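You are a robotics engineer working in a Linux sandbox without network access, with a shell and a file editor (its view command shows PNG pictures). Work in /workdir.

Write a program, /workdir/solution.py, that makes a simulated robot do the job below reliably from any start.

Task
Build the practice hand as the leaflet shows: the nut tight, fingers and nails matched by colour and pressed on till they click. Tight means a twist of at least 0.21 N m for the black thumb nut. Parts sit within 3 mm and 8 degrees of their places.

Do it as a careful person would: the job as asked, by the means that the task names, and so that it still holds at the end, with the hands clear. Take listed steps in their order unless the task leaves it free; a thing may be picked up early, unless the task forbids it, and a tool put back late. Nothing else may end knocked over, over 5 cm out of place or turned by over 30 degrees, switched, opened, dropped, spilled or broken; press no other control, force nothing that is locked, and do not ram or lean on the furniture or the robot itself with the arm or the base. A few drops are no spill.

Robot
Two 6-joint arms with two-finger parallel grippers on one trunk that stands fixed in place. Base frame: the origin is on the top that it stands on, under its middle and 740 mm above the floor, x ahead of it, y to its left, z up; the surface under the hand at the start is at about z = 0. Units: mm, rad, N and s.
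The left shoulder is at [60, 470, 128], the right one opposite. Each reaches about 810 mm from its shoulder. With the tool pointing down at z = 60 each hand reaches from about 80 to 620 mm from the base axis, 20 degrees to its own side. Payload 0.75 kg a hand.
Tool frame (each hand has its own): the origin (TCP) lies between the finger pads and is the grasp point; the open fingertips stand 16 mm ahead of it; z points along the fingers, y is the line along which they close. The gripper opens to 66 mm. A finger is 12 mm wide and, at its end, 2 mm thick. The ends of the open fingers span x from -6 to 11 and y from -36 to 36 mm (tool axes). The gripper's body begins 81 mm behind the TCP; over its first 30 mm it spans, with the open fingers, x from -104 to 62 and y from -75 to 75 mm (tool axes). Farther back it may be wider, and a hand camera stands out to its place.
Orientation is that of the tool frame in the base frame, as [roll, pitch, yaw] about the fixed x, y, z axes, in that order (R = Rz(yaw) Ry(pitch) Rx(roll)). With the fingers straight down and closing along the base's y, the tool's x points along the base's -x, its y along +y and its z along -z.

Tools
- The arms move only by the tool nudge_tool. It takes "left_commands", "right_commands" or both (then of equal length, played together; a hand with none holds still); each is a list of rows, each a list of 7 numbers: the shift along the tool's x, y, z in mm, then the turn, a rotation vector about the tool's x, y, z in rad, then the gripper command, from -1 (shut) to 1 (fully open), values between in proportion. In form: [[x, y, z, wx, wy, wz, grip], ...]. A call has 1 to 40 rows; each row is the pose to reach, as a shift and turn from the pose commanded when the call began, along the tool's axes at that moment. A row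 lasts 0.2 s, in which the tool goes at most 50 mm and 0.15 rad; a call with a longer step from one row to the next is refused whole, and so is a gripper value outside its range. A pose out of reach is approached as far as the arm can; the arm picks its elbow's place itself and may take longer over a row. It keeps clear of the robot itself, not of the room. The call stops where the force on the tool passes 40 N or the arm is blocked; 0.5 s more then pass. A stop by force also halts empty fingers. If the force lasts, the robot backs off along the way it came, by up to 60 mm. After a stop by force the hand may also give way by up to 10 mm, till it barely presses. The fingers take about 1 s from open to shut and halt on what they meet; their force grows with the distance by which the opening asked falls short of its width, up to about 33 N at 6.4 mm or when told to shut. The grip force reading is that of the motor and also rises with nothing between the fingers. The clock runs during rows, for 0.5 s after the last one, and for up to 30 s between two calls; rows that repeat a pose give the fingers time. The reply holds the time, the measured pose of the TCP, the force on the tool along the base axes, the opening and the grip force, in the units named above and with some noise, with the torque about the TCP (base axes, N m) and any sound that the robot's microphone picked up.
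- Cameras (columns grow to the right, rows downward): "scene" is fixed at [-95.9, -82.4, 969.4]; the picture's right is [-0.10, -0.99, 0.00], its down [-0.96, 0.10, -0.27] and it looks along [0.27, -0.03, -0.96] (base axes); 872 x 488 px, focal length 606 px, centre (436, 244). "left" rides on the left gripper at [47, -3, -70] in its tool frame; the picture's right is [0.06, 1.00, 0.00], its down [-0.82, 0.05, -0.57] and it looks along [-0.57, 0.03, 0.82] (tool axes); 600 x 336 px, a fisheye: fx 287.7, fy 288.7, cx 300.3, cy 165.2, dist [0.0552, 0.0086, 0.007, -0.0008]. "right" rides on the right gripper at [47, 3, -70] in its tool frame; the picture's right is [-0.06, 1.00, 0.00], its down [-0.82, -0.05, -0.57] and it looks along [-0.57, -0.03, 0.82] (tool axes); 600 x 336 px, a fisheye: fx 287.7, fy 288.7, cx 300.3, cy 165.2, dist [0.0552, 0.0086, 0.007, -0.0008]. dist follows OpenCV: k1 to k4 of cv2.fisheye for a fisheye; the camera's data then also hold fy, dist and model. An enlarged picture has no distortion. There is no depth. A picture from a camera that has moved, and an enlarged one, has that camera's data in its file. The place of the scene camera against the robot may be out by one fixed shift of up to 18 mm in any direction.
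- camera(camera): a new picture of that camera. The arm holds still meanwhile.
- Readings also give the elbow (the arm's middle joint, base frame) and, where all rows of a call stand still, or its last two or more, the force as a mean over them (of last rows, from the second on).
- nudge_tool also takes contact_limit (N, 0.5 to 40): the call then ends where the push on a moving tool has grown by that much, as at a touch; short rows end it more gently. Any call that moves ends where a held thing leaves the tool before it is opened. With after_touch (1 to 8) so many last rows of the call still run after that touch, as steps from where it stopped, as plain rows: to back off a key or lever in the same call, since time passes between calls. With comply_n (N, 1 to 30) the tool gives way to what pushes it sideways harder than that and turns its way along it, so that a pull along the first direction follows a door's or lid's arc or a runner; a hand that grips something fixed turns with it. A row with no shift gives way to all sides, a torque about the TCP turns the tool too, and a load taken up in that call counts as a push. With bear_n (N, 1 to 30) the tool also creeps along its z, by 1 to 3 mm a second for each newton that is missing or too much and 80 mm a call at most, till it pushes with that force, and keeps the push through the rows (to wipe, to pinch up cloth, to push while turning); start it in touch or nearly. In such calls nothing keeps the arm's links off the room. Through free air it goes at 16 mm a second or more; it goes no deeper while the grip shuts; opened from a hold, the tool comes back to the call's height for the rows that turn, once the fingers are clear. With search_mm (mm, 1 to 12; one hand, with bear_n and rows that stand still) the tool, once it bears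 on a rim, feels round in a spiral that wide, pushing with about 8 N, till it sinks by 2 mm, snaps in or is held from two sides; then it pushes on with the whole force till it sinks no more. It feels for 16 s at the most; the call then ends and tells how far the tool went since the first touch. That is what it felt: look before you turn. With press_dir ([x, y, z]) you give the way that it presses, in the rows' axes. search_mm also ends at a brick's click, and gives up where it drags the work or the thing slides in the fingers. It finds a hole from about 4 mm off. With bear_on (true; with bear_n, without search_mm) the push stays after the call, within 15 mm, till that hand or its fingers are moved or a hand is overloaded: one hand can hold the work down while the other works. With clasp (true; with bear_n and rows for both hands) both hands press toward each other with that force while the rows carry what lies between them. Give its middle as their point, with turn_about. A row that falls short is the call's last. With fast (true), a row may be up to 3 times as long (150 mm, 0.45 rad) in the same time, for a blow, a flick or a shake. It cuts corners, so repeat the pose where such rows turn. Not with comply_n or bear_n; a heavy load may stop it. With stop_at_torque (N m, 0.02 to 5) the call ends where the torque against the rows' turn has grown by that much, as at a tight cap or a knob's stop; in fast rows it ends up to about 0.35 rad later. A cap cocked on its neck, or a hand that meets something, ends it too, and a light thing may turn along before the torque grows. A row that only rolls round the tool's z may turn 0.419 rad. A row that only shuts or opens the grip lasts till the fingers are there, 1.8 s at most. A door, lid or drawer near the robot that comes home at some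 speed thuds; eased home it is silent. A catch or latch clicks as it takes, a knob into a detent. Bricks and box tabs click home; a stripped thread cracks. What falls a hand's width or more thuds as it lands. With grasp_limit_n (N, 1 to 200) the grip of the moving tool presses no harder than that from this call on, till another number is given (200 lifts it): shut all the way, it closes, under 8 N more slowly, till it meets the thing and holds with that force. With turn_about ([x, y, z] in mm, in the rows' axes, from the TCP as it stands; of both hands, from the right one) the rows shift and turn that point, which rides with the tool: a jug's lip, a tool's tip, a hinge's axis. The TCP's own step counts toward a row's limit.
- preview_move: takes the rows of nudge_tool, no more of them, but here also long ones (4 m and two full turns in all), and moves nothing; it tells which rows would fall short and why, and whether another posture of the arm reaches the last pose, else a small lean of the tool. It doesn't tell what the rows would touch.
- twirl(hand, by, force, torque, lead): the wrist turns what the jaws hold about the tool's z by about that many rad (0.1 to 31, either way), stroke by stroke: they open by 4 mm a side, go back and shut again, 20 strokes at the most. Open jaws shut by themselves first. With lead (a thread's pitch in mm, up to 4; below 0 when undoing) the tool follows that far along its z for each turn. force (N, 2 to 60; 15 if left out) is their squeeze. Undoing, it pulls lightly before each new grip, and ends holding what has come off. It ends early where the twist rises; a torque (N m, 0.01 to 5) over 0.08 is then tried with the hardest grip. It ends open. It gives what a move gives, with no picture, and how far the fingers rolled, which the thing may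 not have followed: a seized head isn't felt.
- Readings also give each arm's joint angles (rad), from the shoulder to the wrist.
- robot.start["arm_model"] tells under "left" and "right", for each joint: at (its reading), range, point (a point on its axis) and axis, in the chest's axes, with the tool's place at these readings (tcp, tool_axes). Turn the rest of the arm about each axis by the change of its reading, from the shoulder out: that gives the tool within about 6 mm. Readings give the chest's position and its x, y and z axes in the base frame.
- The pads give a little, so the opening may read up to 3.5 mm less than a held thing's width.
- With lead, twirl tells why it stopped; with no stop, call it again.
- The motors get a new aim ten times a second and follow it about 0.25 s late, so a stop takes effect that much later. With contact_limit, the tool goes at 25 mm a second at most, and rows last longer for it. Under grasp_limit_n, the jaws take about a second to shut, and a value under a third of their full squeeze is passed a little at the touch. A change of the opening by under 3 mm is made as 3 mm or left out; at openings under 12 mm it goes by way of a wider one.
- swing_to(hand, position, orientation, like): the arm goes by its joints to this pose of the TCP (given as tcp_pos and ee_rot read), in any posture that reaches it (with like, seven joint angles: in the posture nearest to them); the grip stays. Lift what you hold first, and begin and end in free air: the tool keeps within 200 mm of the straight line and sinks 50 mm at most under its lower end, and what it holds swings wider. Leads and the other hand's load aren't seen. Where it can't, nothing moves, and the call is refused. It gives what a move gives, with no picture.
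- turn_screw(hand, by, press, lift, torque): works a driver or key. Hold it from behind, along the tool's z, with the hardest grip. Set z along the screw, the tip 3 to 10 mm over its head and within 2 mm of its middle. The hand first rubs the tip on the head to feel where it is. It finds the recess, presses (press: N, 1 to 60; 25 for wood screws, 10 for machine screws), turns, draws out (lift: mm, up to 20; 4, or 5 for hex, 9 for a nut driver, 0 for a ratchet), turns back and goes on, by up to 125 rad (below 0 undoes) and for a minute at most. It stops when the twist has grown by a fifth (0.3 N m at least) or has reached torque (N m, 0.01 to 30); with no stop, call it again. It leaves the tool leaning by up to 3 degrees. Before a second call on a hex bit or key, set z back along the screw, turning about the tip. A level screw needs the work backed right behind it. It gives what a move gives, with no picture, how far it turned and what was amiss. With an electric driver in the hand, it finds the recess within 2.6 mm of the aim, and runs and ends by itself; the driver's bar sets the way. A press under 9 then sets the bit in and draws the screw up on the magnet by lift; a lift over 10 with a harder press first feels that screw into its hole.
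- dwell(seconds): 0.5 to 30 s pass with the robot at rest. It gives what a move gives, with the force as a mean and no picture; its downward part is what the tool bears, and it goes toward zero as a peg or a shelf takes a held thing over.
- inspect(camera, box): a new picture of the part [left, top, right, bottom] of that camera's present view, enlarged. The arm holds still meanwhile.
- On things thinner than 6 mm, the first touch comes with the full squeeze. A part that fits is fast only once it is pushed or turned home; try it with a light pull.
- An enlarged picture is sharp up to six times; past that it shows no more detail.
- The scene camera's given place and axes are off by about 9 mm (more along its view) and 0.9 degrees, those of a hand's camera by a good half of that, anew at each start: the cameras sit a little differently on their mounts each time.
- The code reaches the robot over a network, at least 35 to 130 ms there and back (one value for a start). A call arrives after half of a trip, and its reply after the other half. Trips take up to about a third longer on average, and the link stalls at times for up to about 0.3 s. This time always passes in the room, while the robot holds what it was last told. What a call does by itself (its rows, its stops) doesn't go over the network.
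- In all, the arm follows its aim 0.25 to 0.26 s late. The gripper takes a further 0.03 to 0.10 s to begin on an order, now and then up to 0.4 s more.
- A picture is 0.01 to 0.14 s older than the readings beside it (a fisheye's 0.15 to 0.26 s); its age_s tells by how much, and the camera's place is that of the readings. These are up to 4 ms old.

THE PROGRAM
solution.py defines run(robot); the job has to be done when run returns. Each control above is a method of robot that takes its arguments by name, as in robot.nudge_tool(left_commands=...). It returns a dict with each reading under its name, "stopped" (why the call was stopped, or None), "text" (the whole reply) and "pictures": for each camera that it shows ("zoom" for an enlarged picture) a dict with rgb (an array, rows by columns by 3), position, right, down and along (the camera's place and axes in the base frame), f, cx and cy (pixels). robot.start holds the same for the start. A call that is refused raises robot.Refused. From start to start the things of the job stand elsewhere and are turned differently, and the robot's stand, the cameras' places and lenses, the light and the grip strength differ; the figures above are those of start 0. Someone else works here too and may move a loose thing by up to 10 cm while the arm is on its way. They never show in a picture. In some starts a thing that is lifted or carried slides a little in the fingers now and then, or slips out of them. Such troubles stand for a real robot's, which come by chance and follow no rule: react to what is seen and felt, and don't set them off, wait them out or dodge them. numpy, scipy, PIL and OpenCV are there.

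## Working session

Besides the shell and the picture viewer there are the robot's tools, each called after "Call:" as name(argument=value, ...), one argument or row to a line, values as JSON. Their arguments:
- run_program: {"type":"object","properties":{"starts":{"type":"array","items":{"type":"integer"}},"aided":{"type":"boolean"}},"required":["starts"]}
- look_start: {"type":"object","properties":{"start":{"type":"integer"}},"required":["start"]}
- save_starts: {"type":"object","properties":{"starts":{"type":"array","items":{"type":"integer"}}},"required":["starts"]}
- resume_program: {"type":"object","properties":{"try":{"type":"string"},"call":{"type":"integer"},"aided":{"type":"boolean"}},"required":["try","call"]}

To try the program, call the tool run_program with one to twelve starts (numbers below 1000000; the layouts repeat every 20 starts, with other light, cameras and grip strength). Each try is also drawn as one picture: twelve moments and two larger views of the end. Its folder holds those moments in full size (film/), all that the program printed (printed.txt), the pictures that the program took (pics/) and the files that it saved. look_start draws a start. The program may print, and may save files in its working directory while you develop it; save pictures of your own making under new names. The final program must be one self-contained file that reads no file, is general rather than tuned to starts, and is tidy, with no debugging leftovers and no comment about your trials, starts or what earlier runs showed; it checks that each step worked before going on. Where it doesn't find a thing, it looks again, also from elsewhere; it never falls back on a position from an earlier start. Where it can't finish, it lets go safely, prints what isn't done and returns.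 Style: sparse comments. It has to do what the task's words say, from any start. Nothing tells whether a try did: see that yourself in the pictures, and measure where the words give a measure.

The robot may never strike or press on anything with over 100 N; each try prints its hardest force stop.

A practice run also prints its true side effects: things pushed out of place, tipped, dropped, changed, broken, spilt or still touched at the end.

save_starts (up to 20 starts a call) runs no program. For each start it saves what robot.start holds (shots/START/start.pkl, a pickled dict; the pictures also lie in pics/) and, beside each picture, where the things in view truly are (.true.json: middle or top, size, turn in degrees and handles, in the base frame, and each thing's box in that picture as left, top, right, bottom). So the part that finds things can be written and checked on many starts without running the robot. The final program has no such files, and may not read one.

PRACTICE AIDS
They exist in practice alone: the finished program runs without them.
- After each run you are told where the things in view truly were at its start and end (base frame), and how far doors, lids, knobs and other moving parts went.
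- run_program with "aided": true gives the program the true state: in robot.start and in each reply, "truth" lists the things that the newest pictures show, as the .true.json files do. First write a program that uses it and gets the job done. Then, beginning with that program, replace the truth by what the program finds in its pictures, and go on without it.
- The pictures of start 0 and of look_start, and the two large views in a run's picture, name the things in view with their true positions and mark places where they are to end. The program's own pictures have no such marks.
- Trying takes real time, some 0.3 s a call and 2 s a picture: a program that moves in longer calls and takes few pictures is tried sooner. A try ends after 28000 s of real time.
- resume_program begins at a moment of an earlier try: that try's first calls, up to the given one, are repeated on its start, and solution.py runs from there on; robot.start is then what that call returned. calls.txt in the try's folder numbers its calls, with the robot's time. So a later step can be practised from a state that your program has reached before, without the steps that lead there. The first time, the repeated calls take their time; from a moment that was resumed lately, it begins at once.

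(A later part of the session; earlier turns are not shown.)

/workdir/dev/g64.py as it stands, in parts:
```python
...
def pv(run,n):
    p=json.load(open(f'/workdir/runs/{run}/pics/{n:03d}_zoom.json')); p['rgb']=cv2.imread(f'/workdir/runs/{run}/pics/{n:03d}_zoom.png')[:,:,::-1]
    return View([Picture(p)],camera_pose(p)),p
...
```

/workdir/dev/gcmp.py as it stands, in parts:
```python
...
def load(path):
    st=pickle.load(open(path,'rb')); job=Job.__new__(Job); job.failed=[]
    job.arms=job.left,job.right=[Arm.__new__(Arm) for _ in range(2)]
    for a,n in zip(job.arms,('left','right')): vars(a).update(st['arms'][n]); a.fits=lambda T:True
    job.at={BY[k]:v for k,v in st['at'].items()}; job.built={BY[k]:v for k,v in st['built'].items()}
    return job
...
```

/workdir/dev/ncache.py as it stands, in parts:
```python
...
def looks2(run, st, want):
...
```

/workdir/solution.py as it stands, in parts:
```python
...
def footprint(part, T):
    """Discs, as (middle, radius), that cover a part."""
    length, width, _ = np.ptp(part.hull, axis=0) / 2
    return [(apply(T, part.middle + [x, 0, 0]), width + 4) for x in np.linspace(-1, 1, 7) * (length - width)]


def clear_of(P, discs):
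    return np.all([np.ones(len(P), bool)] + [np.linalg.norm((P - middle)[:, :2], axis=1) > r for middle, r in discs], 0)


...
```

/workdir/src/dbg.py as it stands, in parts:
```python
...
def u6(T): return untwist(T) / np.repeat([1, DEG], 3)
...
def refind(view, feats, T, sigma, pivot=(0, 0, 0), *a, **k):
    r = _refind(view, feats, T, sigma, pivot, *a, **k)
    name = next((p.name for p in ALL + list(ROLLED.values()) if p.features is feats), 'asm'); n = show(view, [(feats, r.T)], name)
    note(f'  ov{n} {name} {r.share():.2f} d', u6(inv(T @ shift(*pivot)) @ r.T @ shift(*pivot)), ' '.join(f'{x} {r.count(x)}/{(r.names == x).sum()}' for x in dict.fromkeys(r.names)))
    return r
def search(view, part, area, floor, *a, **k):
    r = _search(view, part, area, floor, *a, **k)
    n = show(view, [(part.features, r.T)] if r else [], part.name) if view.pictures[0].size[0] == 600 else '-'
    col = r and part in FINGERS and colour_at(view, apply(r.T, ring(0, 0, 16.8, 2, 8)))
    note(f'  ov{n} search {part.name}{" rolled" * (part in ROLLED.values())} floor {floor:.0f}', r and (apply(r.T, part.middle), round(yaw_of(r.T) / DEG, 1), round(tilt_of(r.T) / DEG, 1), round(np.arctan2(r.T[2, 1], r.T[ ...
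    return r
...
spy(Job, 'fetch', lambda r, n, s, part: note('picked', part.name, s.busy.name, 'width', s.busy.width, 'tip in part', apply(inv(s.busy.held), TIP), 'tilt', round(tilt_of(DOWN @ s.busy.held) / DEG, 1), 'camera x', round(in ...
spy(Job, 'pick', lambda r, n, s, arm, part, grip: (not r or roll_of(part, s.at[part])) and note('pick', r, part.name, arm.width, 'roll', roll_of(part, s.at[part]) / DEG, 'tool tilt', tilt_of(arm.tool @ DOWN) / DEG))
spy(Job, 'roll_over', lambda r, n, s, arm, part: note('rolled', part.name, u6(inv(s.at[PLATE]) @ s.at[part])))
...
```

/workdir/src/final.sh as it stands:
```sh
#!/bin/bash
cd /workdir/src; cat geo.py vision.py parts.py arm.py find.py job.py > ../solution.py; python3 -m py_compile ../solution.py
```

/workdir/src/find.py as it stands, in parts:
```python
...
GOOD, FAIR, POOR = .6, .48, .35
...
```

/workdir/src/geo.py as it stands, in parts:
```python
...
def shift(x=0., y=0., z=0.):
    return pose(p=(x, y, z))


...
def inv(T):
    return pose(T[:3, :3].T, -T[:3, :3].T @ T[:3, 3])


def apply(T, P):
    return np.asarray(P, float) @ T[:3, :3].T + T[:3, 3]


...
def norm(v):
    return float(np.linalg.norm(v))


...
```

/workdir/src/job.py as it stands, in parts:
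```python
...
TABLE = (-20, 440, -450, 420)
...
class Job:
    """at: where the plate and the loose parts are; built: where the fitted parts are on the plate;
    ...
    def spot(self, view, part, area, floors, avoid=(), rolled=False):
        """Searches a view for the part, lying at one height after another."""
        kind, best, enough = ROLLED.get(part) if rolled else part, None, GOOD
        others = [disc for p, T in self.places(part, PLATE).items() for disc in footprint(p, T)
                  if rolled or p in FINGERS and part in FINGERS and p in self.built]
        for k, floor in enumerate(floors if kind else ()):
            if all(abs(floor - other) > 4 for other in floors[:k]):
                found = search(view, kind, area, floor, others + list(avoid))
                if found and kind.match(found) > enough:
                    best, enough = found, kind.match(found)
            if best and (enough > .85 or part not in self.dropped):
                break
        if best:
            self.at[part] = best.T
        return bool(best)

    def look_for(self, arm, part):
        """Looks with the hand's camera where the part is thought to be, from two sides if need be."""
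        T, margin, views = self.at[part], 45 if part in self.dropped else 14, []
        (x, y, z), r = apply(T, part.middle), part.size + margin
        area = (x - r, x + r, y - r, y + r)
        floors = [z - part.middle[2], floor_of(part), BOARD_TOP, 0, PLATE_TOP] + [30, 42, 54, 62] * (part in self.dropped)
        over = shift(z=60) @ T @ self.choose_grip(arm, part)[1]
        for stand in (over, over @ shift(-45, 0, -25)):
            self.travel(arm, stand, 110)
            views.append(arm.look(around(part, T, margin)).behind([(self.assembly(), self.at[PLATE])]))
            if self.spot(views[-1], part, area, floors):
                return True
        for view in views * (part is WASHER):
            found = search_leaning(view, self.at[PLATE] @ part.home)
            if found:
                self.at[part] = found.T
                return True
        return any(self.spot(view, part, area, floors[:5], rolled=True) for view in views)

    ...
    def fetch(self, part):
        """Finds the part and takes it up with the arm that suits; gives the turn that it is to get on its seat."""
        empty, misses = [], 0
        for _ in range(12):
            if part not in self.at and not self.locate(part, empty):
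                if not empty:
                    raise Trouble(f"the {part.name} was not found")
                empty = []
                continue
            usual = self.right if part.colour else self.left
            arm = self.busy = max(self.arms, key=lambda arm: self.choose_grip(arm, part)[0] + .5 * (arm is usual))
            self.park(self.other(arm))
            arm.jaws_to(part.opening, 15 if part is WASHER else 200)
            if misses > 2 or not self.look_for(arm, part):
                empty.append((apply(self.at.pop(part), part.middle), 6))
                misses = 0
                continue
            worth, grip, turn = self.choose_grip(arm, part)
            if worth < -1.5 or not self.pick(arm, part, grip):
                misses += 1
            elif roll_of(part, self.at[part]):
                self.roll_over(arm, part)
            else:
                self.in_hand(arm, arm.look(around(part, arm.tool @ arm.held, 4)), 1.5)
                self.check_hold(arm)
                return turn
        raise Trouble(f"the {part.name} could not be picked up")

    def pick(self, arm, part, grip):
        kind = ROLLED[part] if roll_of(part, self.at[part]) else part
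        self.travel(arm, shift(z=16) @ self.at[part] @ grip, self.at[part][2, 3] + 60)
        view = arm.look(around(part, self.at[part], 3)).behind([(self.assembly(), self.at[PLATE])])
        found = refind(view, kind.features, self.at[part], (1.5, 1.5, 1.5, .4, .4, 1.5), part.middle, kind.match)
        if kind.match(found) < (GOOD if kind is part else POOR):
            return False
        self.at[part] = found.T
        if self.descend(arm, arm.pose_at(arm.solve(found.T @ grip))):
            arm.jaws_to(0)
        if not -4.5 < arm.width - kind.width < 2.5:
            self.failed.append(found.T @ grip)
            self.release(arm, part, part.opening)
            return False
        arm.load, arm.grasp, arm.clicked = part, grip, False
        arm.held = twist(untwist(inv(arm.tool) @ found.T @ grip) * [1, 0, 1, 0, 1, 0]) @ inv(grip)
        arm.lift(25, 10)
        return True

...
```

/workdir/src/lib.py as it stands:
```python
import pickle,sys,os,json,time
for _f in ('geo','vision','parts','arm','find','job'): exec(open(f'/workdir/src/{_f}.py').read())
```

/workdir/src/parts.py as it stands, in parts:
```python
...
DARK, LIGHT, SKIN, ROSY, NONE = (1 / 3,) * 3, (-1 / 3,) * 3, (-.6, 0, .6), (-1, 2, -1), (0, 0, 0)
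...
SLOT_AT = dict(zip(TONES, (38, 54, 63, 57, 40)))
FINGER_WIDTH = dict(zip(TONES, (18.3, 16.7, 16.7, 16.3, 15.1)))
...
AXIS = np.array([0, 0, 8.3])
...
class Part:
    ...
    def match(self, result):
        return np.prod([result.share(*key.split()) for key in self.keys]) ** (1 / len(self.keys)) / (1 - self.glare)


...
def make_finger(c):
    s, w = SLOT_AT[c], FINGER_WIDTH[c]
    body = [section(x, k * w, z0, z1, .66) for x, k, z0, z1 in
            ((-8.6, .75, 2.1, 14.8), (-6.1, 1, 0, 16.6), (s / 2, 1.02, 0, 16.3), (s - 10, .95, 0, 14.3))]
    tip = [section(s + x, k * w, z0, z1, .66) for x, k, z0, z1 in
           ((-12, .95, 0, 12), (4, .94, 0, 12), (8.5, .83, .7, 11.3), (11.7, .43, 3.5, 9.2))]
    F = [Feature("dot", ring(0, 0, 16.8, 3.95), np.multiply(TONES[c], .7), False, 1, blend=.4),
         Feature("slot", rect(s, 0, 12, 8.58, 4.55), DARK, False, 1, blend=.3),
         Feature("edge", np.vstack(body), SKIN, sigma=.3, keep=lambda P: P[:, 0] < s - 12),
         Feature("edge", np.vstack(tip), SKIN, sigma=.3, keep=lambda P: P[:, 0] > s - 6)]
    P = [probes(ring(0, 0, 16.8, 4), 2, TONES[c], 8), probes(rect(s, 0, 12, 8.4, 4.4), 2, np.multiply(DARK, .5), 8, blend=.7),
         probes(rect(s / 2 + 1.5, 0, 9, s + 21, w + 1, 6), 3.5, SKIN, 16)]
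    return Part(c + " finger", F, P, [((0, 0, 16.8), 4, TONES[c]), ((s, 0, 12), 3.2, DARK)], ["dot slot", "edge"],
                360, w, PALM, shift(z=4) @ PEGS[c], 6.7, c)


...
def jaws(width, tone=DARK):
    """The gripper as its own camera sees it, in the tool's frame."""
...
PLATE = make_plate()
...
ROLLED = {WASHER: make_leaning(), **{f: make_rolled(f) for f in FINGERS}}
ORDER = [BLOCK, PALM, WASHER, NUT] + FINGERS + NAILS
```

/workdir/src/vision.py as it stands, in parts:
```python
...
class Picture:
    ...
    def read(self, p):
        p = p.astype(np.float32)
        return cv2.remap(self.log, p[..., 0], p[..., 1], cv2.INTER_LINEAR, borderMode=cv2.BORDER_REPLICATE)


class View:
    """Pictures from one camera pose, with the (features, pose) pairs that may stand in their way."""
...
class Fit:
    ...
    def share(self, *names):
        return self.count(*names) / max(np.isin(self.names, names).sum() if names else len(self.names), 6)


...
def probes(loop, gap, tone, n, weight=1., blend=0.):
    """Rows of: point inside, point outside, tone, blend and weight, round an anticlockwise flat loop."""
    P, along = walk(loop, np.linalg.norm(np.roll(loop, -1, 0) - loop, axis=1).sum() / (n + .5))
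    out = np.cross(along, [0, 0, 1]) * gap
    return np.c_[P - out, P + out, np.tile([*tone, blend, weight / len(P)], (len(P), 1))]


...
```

View /workdir/v/a.png

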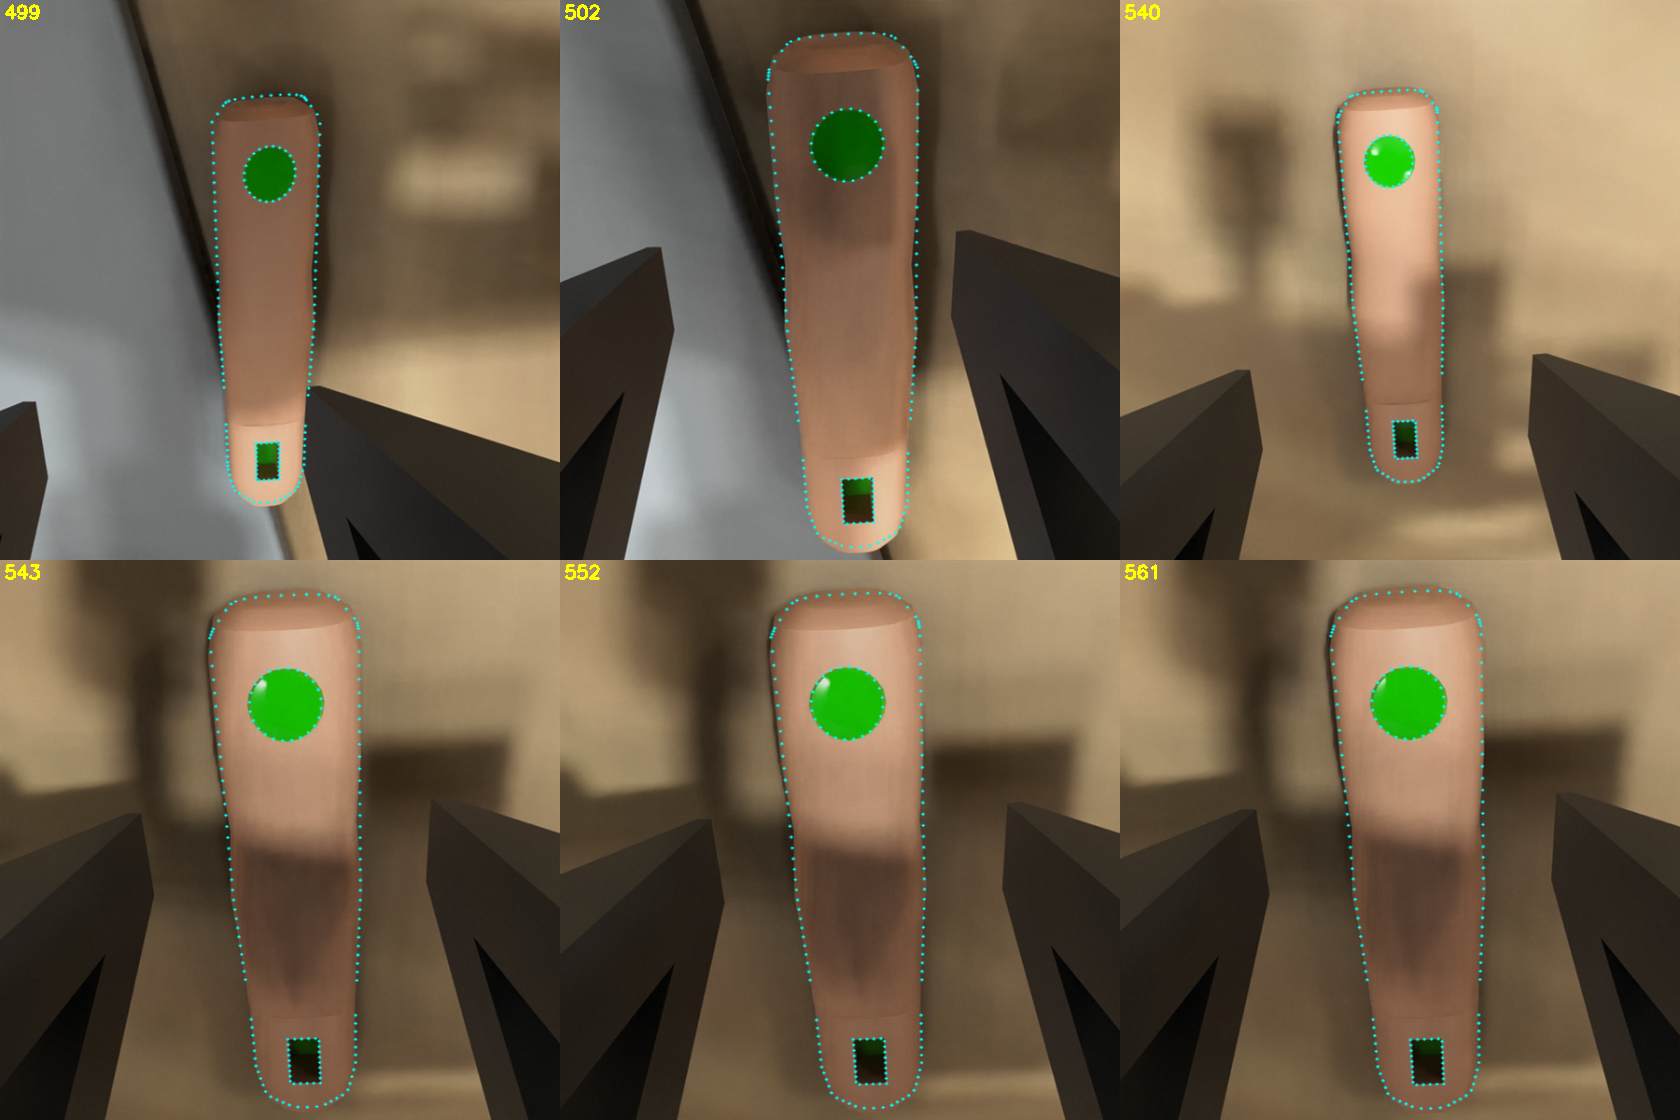

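```bash
cd /workdir/src; python3 - <<'E'
s=open('parts.py').read()
s=s.replace('''    s, w = SLOT_AT[c], FINGER_WIDTH[c]
''','''    s, w, skin = SLOT_AT[c], FINGER_WIDTH[c], np.dot((1, .6), (SKIN, ROSY))
''')
s=s.replace('''np.vstack(body), SKIN, sigma=.3''','''np.vstack(body), skin, sigma=.3''').replace('''np.vstack(tip), SKIN, sigma=.3''','''np.vstack(tip), skin, sigma=.3''')
s=s.replace('''s + 21, w + 1, 6), 3.5, SKIN, 16)]''','''s + 21, w + 1, 6), 3.5, skin, 16)]''')
open('parts.py','w').write(s)
s=open('job.py').read()
s=s.replace('''        if best:
            self.at[part] = best.T
        return bool(best)
''','''        if not best or rolled and part in FINGERS and self.mistaken(view, part, best.T):
            return False
        self.at[part] = best.T
        return True

    def mistaken(self, view, part, T):
        """Whether what looks like a finger that has rolled over is another one, the right way up."""
        x, y, z = apply(T, part.middle)
        return any(self.spot(view, other, (x - 55, x + 55, y - 55, y + 55), [z - AXIS[2]])
                   and norm(apply(self.at[other], other.middle)[:2] - (x, y)) < 13
                   for other in FINGERS if other is not part and other in self.todo)
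''')
s=s.replace('''not self.pick(arm, part, grip):''','''not self.pick(arm, part, grip, (GOOD, FAIR, POOR)[misses]):''')
s=s.replace('''    def pick(self, arm, part, grip):
''','''    def pick(self, arm, part, grip, enough):
        """Takes the part if a last, close look matches well enough; tells whether it is in the jaws."""
''')
s=s.replace('''< (GOOD if kind is part else POOR):''','''< (enough if kind is part else POOR):''')
open('job.py','w').write(s)
s=open('dbg.py').read()
s=s.replace("lambda r, n, s, arm, part, grip: (not r or","lambda r, n, s, arm, part, grip, *a: (not r or")
open('dbg.py','w').write(s)
E
diff parts.py parts_v11.py; diff job.py job_v11.py; cd ../runs; python3 ../dev/g64.py | grep -v '^   '
cat > ../dev/fcmp.py <<'E'
exec(open('/workdir/dev/ncache.py').read().split('C=[]')[0])
def mk(o): return View([Picture(dict(p,rgb=cv2.imread(p['file'])[:,:,::-1])) for p in o['pics']],o['cam'],[(jaws(o['width'],None),o['tool'])])
def tone(part,b):
    t=np.dot((1,b),(SKIN,ROSY))
    for f in part.features[2:]: f.tone=t
    part.probes[-16:,6:9]=t
out=[]
for run in sys.argv[1:]:
    for part in FINGERS:
        st=f'{run}/st_{part.name.replace(" ","_")}.pkl'
        if not os.path.exists(st): continue
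        V,S=looks2(run,st,0); V=[v for v in V if v['call']>S['n']][:3]
        if part.name not in S['at']: continue
        T=S['at'][part.name]; x,y,z=apply(T,part.middle); r_=part.size+14; res=[]; views=[mk(v) for v in V]
        for b in (0,.6):
            tone(part,b)
            r=search(views[0],part,(x-r_,x+r_,y-r_,y+r_),z-part.middle[2]) or search(views[0],part,(x-r_,x+r_,y-r_,y+r_),8)
            if not r: res.append(None); continue
            r2=refind(views[1],part.features,r.T,(1.5,1.5,1.5,.4,.4,1.5),part.middle,part.match)
            r3=refind(views[2],part.features,shift(z=25)@r2.T,(4,4,4,8,8,8),part.middle)
            res.append((part.match(r),part.match(r2),r3.share(),r2.T,r3.T))
        if all(res):
            d2,d3=(u6(inv(res[0][k])@res[1][k]) for k in (3,4))
            out.append([*res[0][:3],*res[1][:3],*d2,*d3])
            if res[0][1]<.78 or res[1][1]<.78: print(run,part.name,np.array(out[-1][:6]),d2)
        else: print(run,part.name,[r and np.round(r[:3],2) for r in res])
out=np.array(out); print(len(out)); print('median',np.median(out,0)); print('abs90',np.percentile(np.abs(out),90,0)[6:]); print('min10',np.percentile(out,10,0)[:6])
E
python3 ../dev/fcmp.py 062_start5[24578] 062_start6[01237] 060_start4[0246] > /tmp/a.txt 2>&1 & python3 ../dev/fcmp.py 060_start4[378] 060_start5[01] 060_start79 058_start2[678] 058_start3[124] 057_start2[0245] > /tmp/b.txt 2>&1; wait; cat /tmp/a.txt /tmp/b.txt
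```

```text
114c114
<     s, w, skin = SLOT_AT[c], FINGER_WIDTH[c], np.dot((1, .6), (SKIN, ROSY))
---
>     s, w = SLOT_AT[c], FINGER_WIDTH[c]
121,122c121,122
<          Feature("edge", np.vstack(body), skin, sigma=.3, keep=lambda P: P[:, 0] < s - 12),
<          Feature("edge", np.vstack(tip), skin, sigma=.3, keep=lambda P: P[:, 0] > s - 6)]
---
>          Feature("edge", np.vstack(body), SKIN, sigma=.3, keep=lambda P: P[:, 0] < s - 12),
>          Feature("edge", np.vstack(tip), SKIN, sigma=.3, keep=lambda P: P[:, 0] > s - 6)]
124c124
<          probes(rect(s / 2 + 1.5, 0, 9, s + 21, w + 1, 6), 3.5, skin, 16)]
---
>          probes(rect(s / 2 + 1.5, 0, 9, s + 21, w + 1, 6), 3.5, SKIN, 16)]
173,183c173,175
<         if not best or rolled and part in FINGERS and self.mistaken(view, part, best.T):
<             return False
<         self.at[part] = best.T
<         return True
< 
<     def mistaken(self, view, part, T):
<         """Whether what looks like a finger that has rolled over is another one, the right way up."""
<         x, y, z = apply(T, part.middle)
<         return any(self.spot(view, other, (x - 55, x + 55, y - 55, y + 55), [z - AXIS[2]])
<                    and norm(apply(self.at[other], other.middle)[:2] - (x, y)) < 13
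<                    for other in FINGERS if other is not part and other in self.todo)
---
>         if best:
>             self.at[part] = best.T
>         return bool(best)
350c342
<             if worth < -1.5 or not self.pick(arm, part, grip, (GOOD, FAIR, POOR)[misses]):
---
>             if worth < -1.5 or not self.pick(arm, part, grip):
360,361c352
<     def pick(self, arm, part, grip, enough):
<         """Takes the part if a last, close look matches well enough; tells whether it is in the jaws."""
---
>     def pick(self, arm, part, grip):
366c357
<         if kind.match(found) < (enough if kind is part else POOR):
---
>         if kind.match(found) < (GOOD if kind is part else POOR):
499 0.92 [  85.72 -244.73    4.8   -11.94  -11.84   72.49] dot 24/24 slot 26/26 edge 99/117 {'dot': -0.02, 'slot': -0.02, 'edge': -0.0}
502 0.88 [  87.52 -243.69    3.68  -12.1   -12.68   72.35] dot 24/24 slot 26/26 edge 92/119 {'dot': -0.03, 'slot': -0.01, 'edge': -0.03}
540 0.96 [  -4.27 -158.93   -0.59   -0.24    0.55   22.76] dot 20/24 slot 26/26 edge 118/118 {'dot': 0.06, 'slot': -0.02, 'edge': 0.06}
543 0.93 [  -2.45 -157.31   -0.55   -0.26    0.76   22.48] dot 24/24 slot 26/26 edge 103/119 {'dot': 0.08, 'slot': -0.02, 'edge': 0.06}
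552 0.95 [  -2.71 -157.37   -0.51   -0.32    0.78   22.53] dot 24/24 slot 26/26 edge 107/119 {'dot': 0.07, 'slot': -0.01, 'edge': 0.04}
561 0.93 [  -2.65 -157.55   -0.55   -0.28    0.78   22.53] dot 23/24 slot 26/26 edge 105/119 {'dot': 0.06, 'slot': -0.02, 'edge': 0.04}
062_start62 pink finger [0.97 0.   0.05 0.97 0.   0.05] [-0.02  0.01  0.04  0.    0.02 -0.01]
69
median [ 0.97  0.93  0.93  0.97  0.95  0.93 -0.07  0.01  0.13  0.    0.08 -0.   -0.01  0.    0.02  0.    0.01 -0.  ]
abs90 [0.1  0.02 0.18 0.02 0.11 0.01 0.04 0.02 0.06 0.08 0.03 0.01]
min10 [0.93 0.89 0.91 0.93 0.92 0.91]
057_start24 green finger [0.7  0.7  0.81 0.92 0.85 0.93] [ 0.28 -0.22 -0.54 -0.71 -0.31  0.06]
75
median [ 0.96  0.94  0.93  0.97  0.95  0.93 -0.07  0.01  0.12  0.    0.08 -0.   -0.01  0.    0.02  0.    0.01 -0.  ]
abs90 [0.11 0.02 0.2  0.04 0.12 0.01 0.03 0.02 0.06 0.08 0.03 0.01]
min10 [0.93 0.89 0.91 0.93 0.93 0.92]
```

```bash
cd /workdir/runs; cat > ../dev/fs.py <<'E'
exec(open('/workdir/dev/off.py').read())
import os
lo=[];n=0
for run in sys.argv[1:]:
    L=pickle.load(open(f'{run}/log.pkl','rb')); S=pickle.load(open(f'{run}/st_pink_block.pkl','rb'))
    F={}; key=lambda p:(p['f'],p['cx'],p['cy'],tuple(p['position']))
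    for f in sorted(glob.glob(f'{run}/pics/*.png'),key=lambda f:int(f.split('/')[-1].split('_')[0]))[:60]:
        if not f.split('/')[-1].startswith('000'): F.setdefault(key(json.load(open(f[:-3]+'json'))),f)
    idx=[i for i,(n_,k,r) in enumerate(L[:S['n']+1]) if n_=='inspect' and k['camera']=='scene'][-4:]
    ps=[dict(L[i][2]['pictures']['zoom']) for i in idx]
    for p in ps: p['rgb']=cv2.imread(F[key(p)])[:,:,::-1]
    v=View([Picture(p) for p in ps],S['scene_cam'])
    for part in FINGERS:
        r=search(v,part,TABLE,8); n+=1
        d=r and part.name in S['at'] and round(norm((r.T-S['at'][part.name])[:2,3]),1)
        lo.append((round(float(part.match(r)),2) if r else 0,d,run,part.colour))
print(n,sorted(lo)[:8]); print('far',[l for l in lo if l[1] is False or l[1] is None or l[1]>3])
E
python3 ../dev/fs.py 062_start5[24578] 062_start6[01237] 060_start4[0245] > /tmp/a.txt 2>&1 &
cat > ../dev/mis.py <<'E'
__name__='x'
exec(open('/workdir/dev/g64.py').read())
part=BY['green finger']
for n in (597,605,607,610,652,658,686,726,758,804):
    v,p=pv('064_start64',n); c=v.cam[:3,3]; d=v.cam[:3,2]; x,y,_=c+d*(16-c[2])/d[2]; area=(x-80,x+80,y-80,y+80)
    job=Job.__new__(Job); job.at={PLATE:shift(2000)}; job.built={PLATE:np.eye(4)}; job.todo=ORDER[5:]; job.dropped=set()
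    raw=[r for r in (search(v,ROLLED[part],area,fl) for fl in (0,8)) if r]
    print(n,'raw rolled match',[round(float(ROLLED[part].match(r)),2) for r in raw],'accepted',job.spot(v,part,area,[0,8],rolled=True),[q.name for q in job.at if q is not PLATE])
E
python3 ../dev/mis.py > /tmp/b.txt 2>&1; wait; cat /tmp/a.txt /tmp/b.txt
```

```text
70 [(0, None, '060_start45', 'orange'), (0, None, '062_start58', 'green'), (0.51, False, '060_start45', 'green'), (0.87, 0.7, '062_start63', 'yellow'), (0.88, 1.1, '060_start40', 'yellow'), (0.89, 0.1, '062_start58', 'yellow'), (0.9, 0.2, '062_start62', 'yellow'), (0.91, 0.8, '060_start45', 'pink')]
far [(0, None, '062_start58', 'green'), (0.98, 3.2, '060_start42', 'yellow'), (0.51, False, '060_start45', 'green'), (0, None, '060_start45', 'orange')]
597 raw rolled match [0.75, 0.74] accepted False ['orange finger']
605 raw rolled match [0.46, 0.51] accepted False []
607 raw rolled match [0.76, 0.79] accepted False ['orange finger']
610 raw rolled match [0.74, 0.75] accepted True ['orange finger', 'green finger']
652 raw rolled match [0.93, 0.92] accepted True ['green finger']
658 raw rolled match [0.98, 0.98] accepted True ['green finger']
686 raw rolled match [0.8, 0.89] accepted False ['orange finger']
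726 raw rolled match [0.85, 0.87] accepted True ['green finger']
758 raw rolled match [0.84, 0.84] accepted False ['orange finger']
804 raw rolled match [0.87, 0.83] accepted True ['green finger']
```

```bash
cd /workdir/src; python3 - <<'E'
s=open('job.py').read()
old=s[s.index('        x, y, z = apply(T, part.middle)\n        return any(self.spot(view, other'):s.index('    def look_for(')]
new='''        x, y, z = apply(T, part.middle)
        return any(self.spot(view, other, (x - 55, x + 55, y - 55, y + 55), [z - AXIS[2]])
                   and not clear_of(np.array([[x, y, z]]), footprint(other, self.at[other]))[0]
                   for other in FINGERS if other is not part and other in self.todo)

'''
open('job.py','w').write(s.replace(old,new))
E
cd ../runs; python3 ../dev/mis.py; grep -E "ov- search (green|orange) finger" 062_start58/notes.txt | head -3 | cut -c1-160;  grep -E "ov- search (green|orange) finger" 060_start45/notes.txt | head -3 | cut -c1-160; grep -c rolled 062_start58/notes.txt 060_start45/notes.txt; cd ../src; for f in geo vision parts arm find job dbg; do cp $f.py ${f}_v12.py; done; ./final.sh; cp ../solution.py final_v12.py; awk 'length>135' ../solution.py | wc -l
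```

```text
597 raw rolled match [0.75, 0.74] accepted False ['orange finger']
605 raw rolled match [0.46, 0.51] accepted False []
607 raw rolled match [0.76, 0.79] accepted False ['orange finger']
610 raw rolled match [0.74, 0.75] accepted False ['orange finger']
652 raw rolled match [0.93, 0.92] accepted True ['green finger']
658 raw rolled match [0.98, 0.98] accepted True ['green finger']
686 raw rolled match [0.84, 0.89] accepted False ['orange finger']
726 raw rolled match [0.85, 0.87] accepted True ['green finger']
758 raw rolled match [0.8, 0.87] accepted False ['orange finger']
804 raw rolled match [0.88, 0.84] accepted True ['green finger']
  ov- search green finger floor 8 None
  ov- search orange finger floor 8 (array([ 201.65, -214.61,   16.7 ]), -90.3, 0.1, 0, 0.92, 'orange')
  ov- search green finger floor 8 None
  ov- search green finger floor 8 (array([ 112.17, -220.96,   15.75]), 91.1, 19.1, -19, 0.47, 'green')
  ov- search orange finger floor 8 None
  ov- search green finger floor 8 (array([ 117.12, -224.86,   10.8 ]), 83.7, 19.9, -18, 0.45, 'green')
062_start58/notes.txt:1
060_start45/notes.txt:22
0
```

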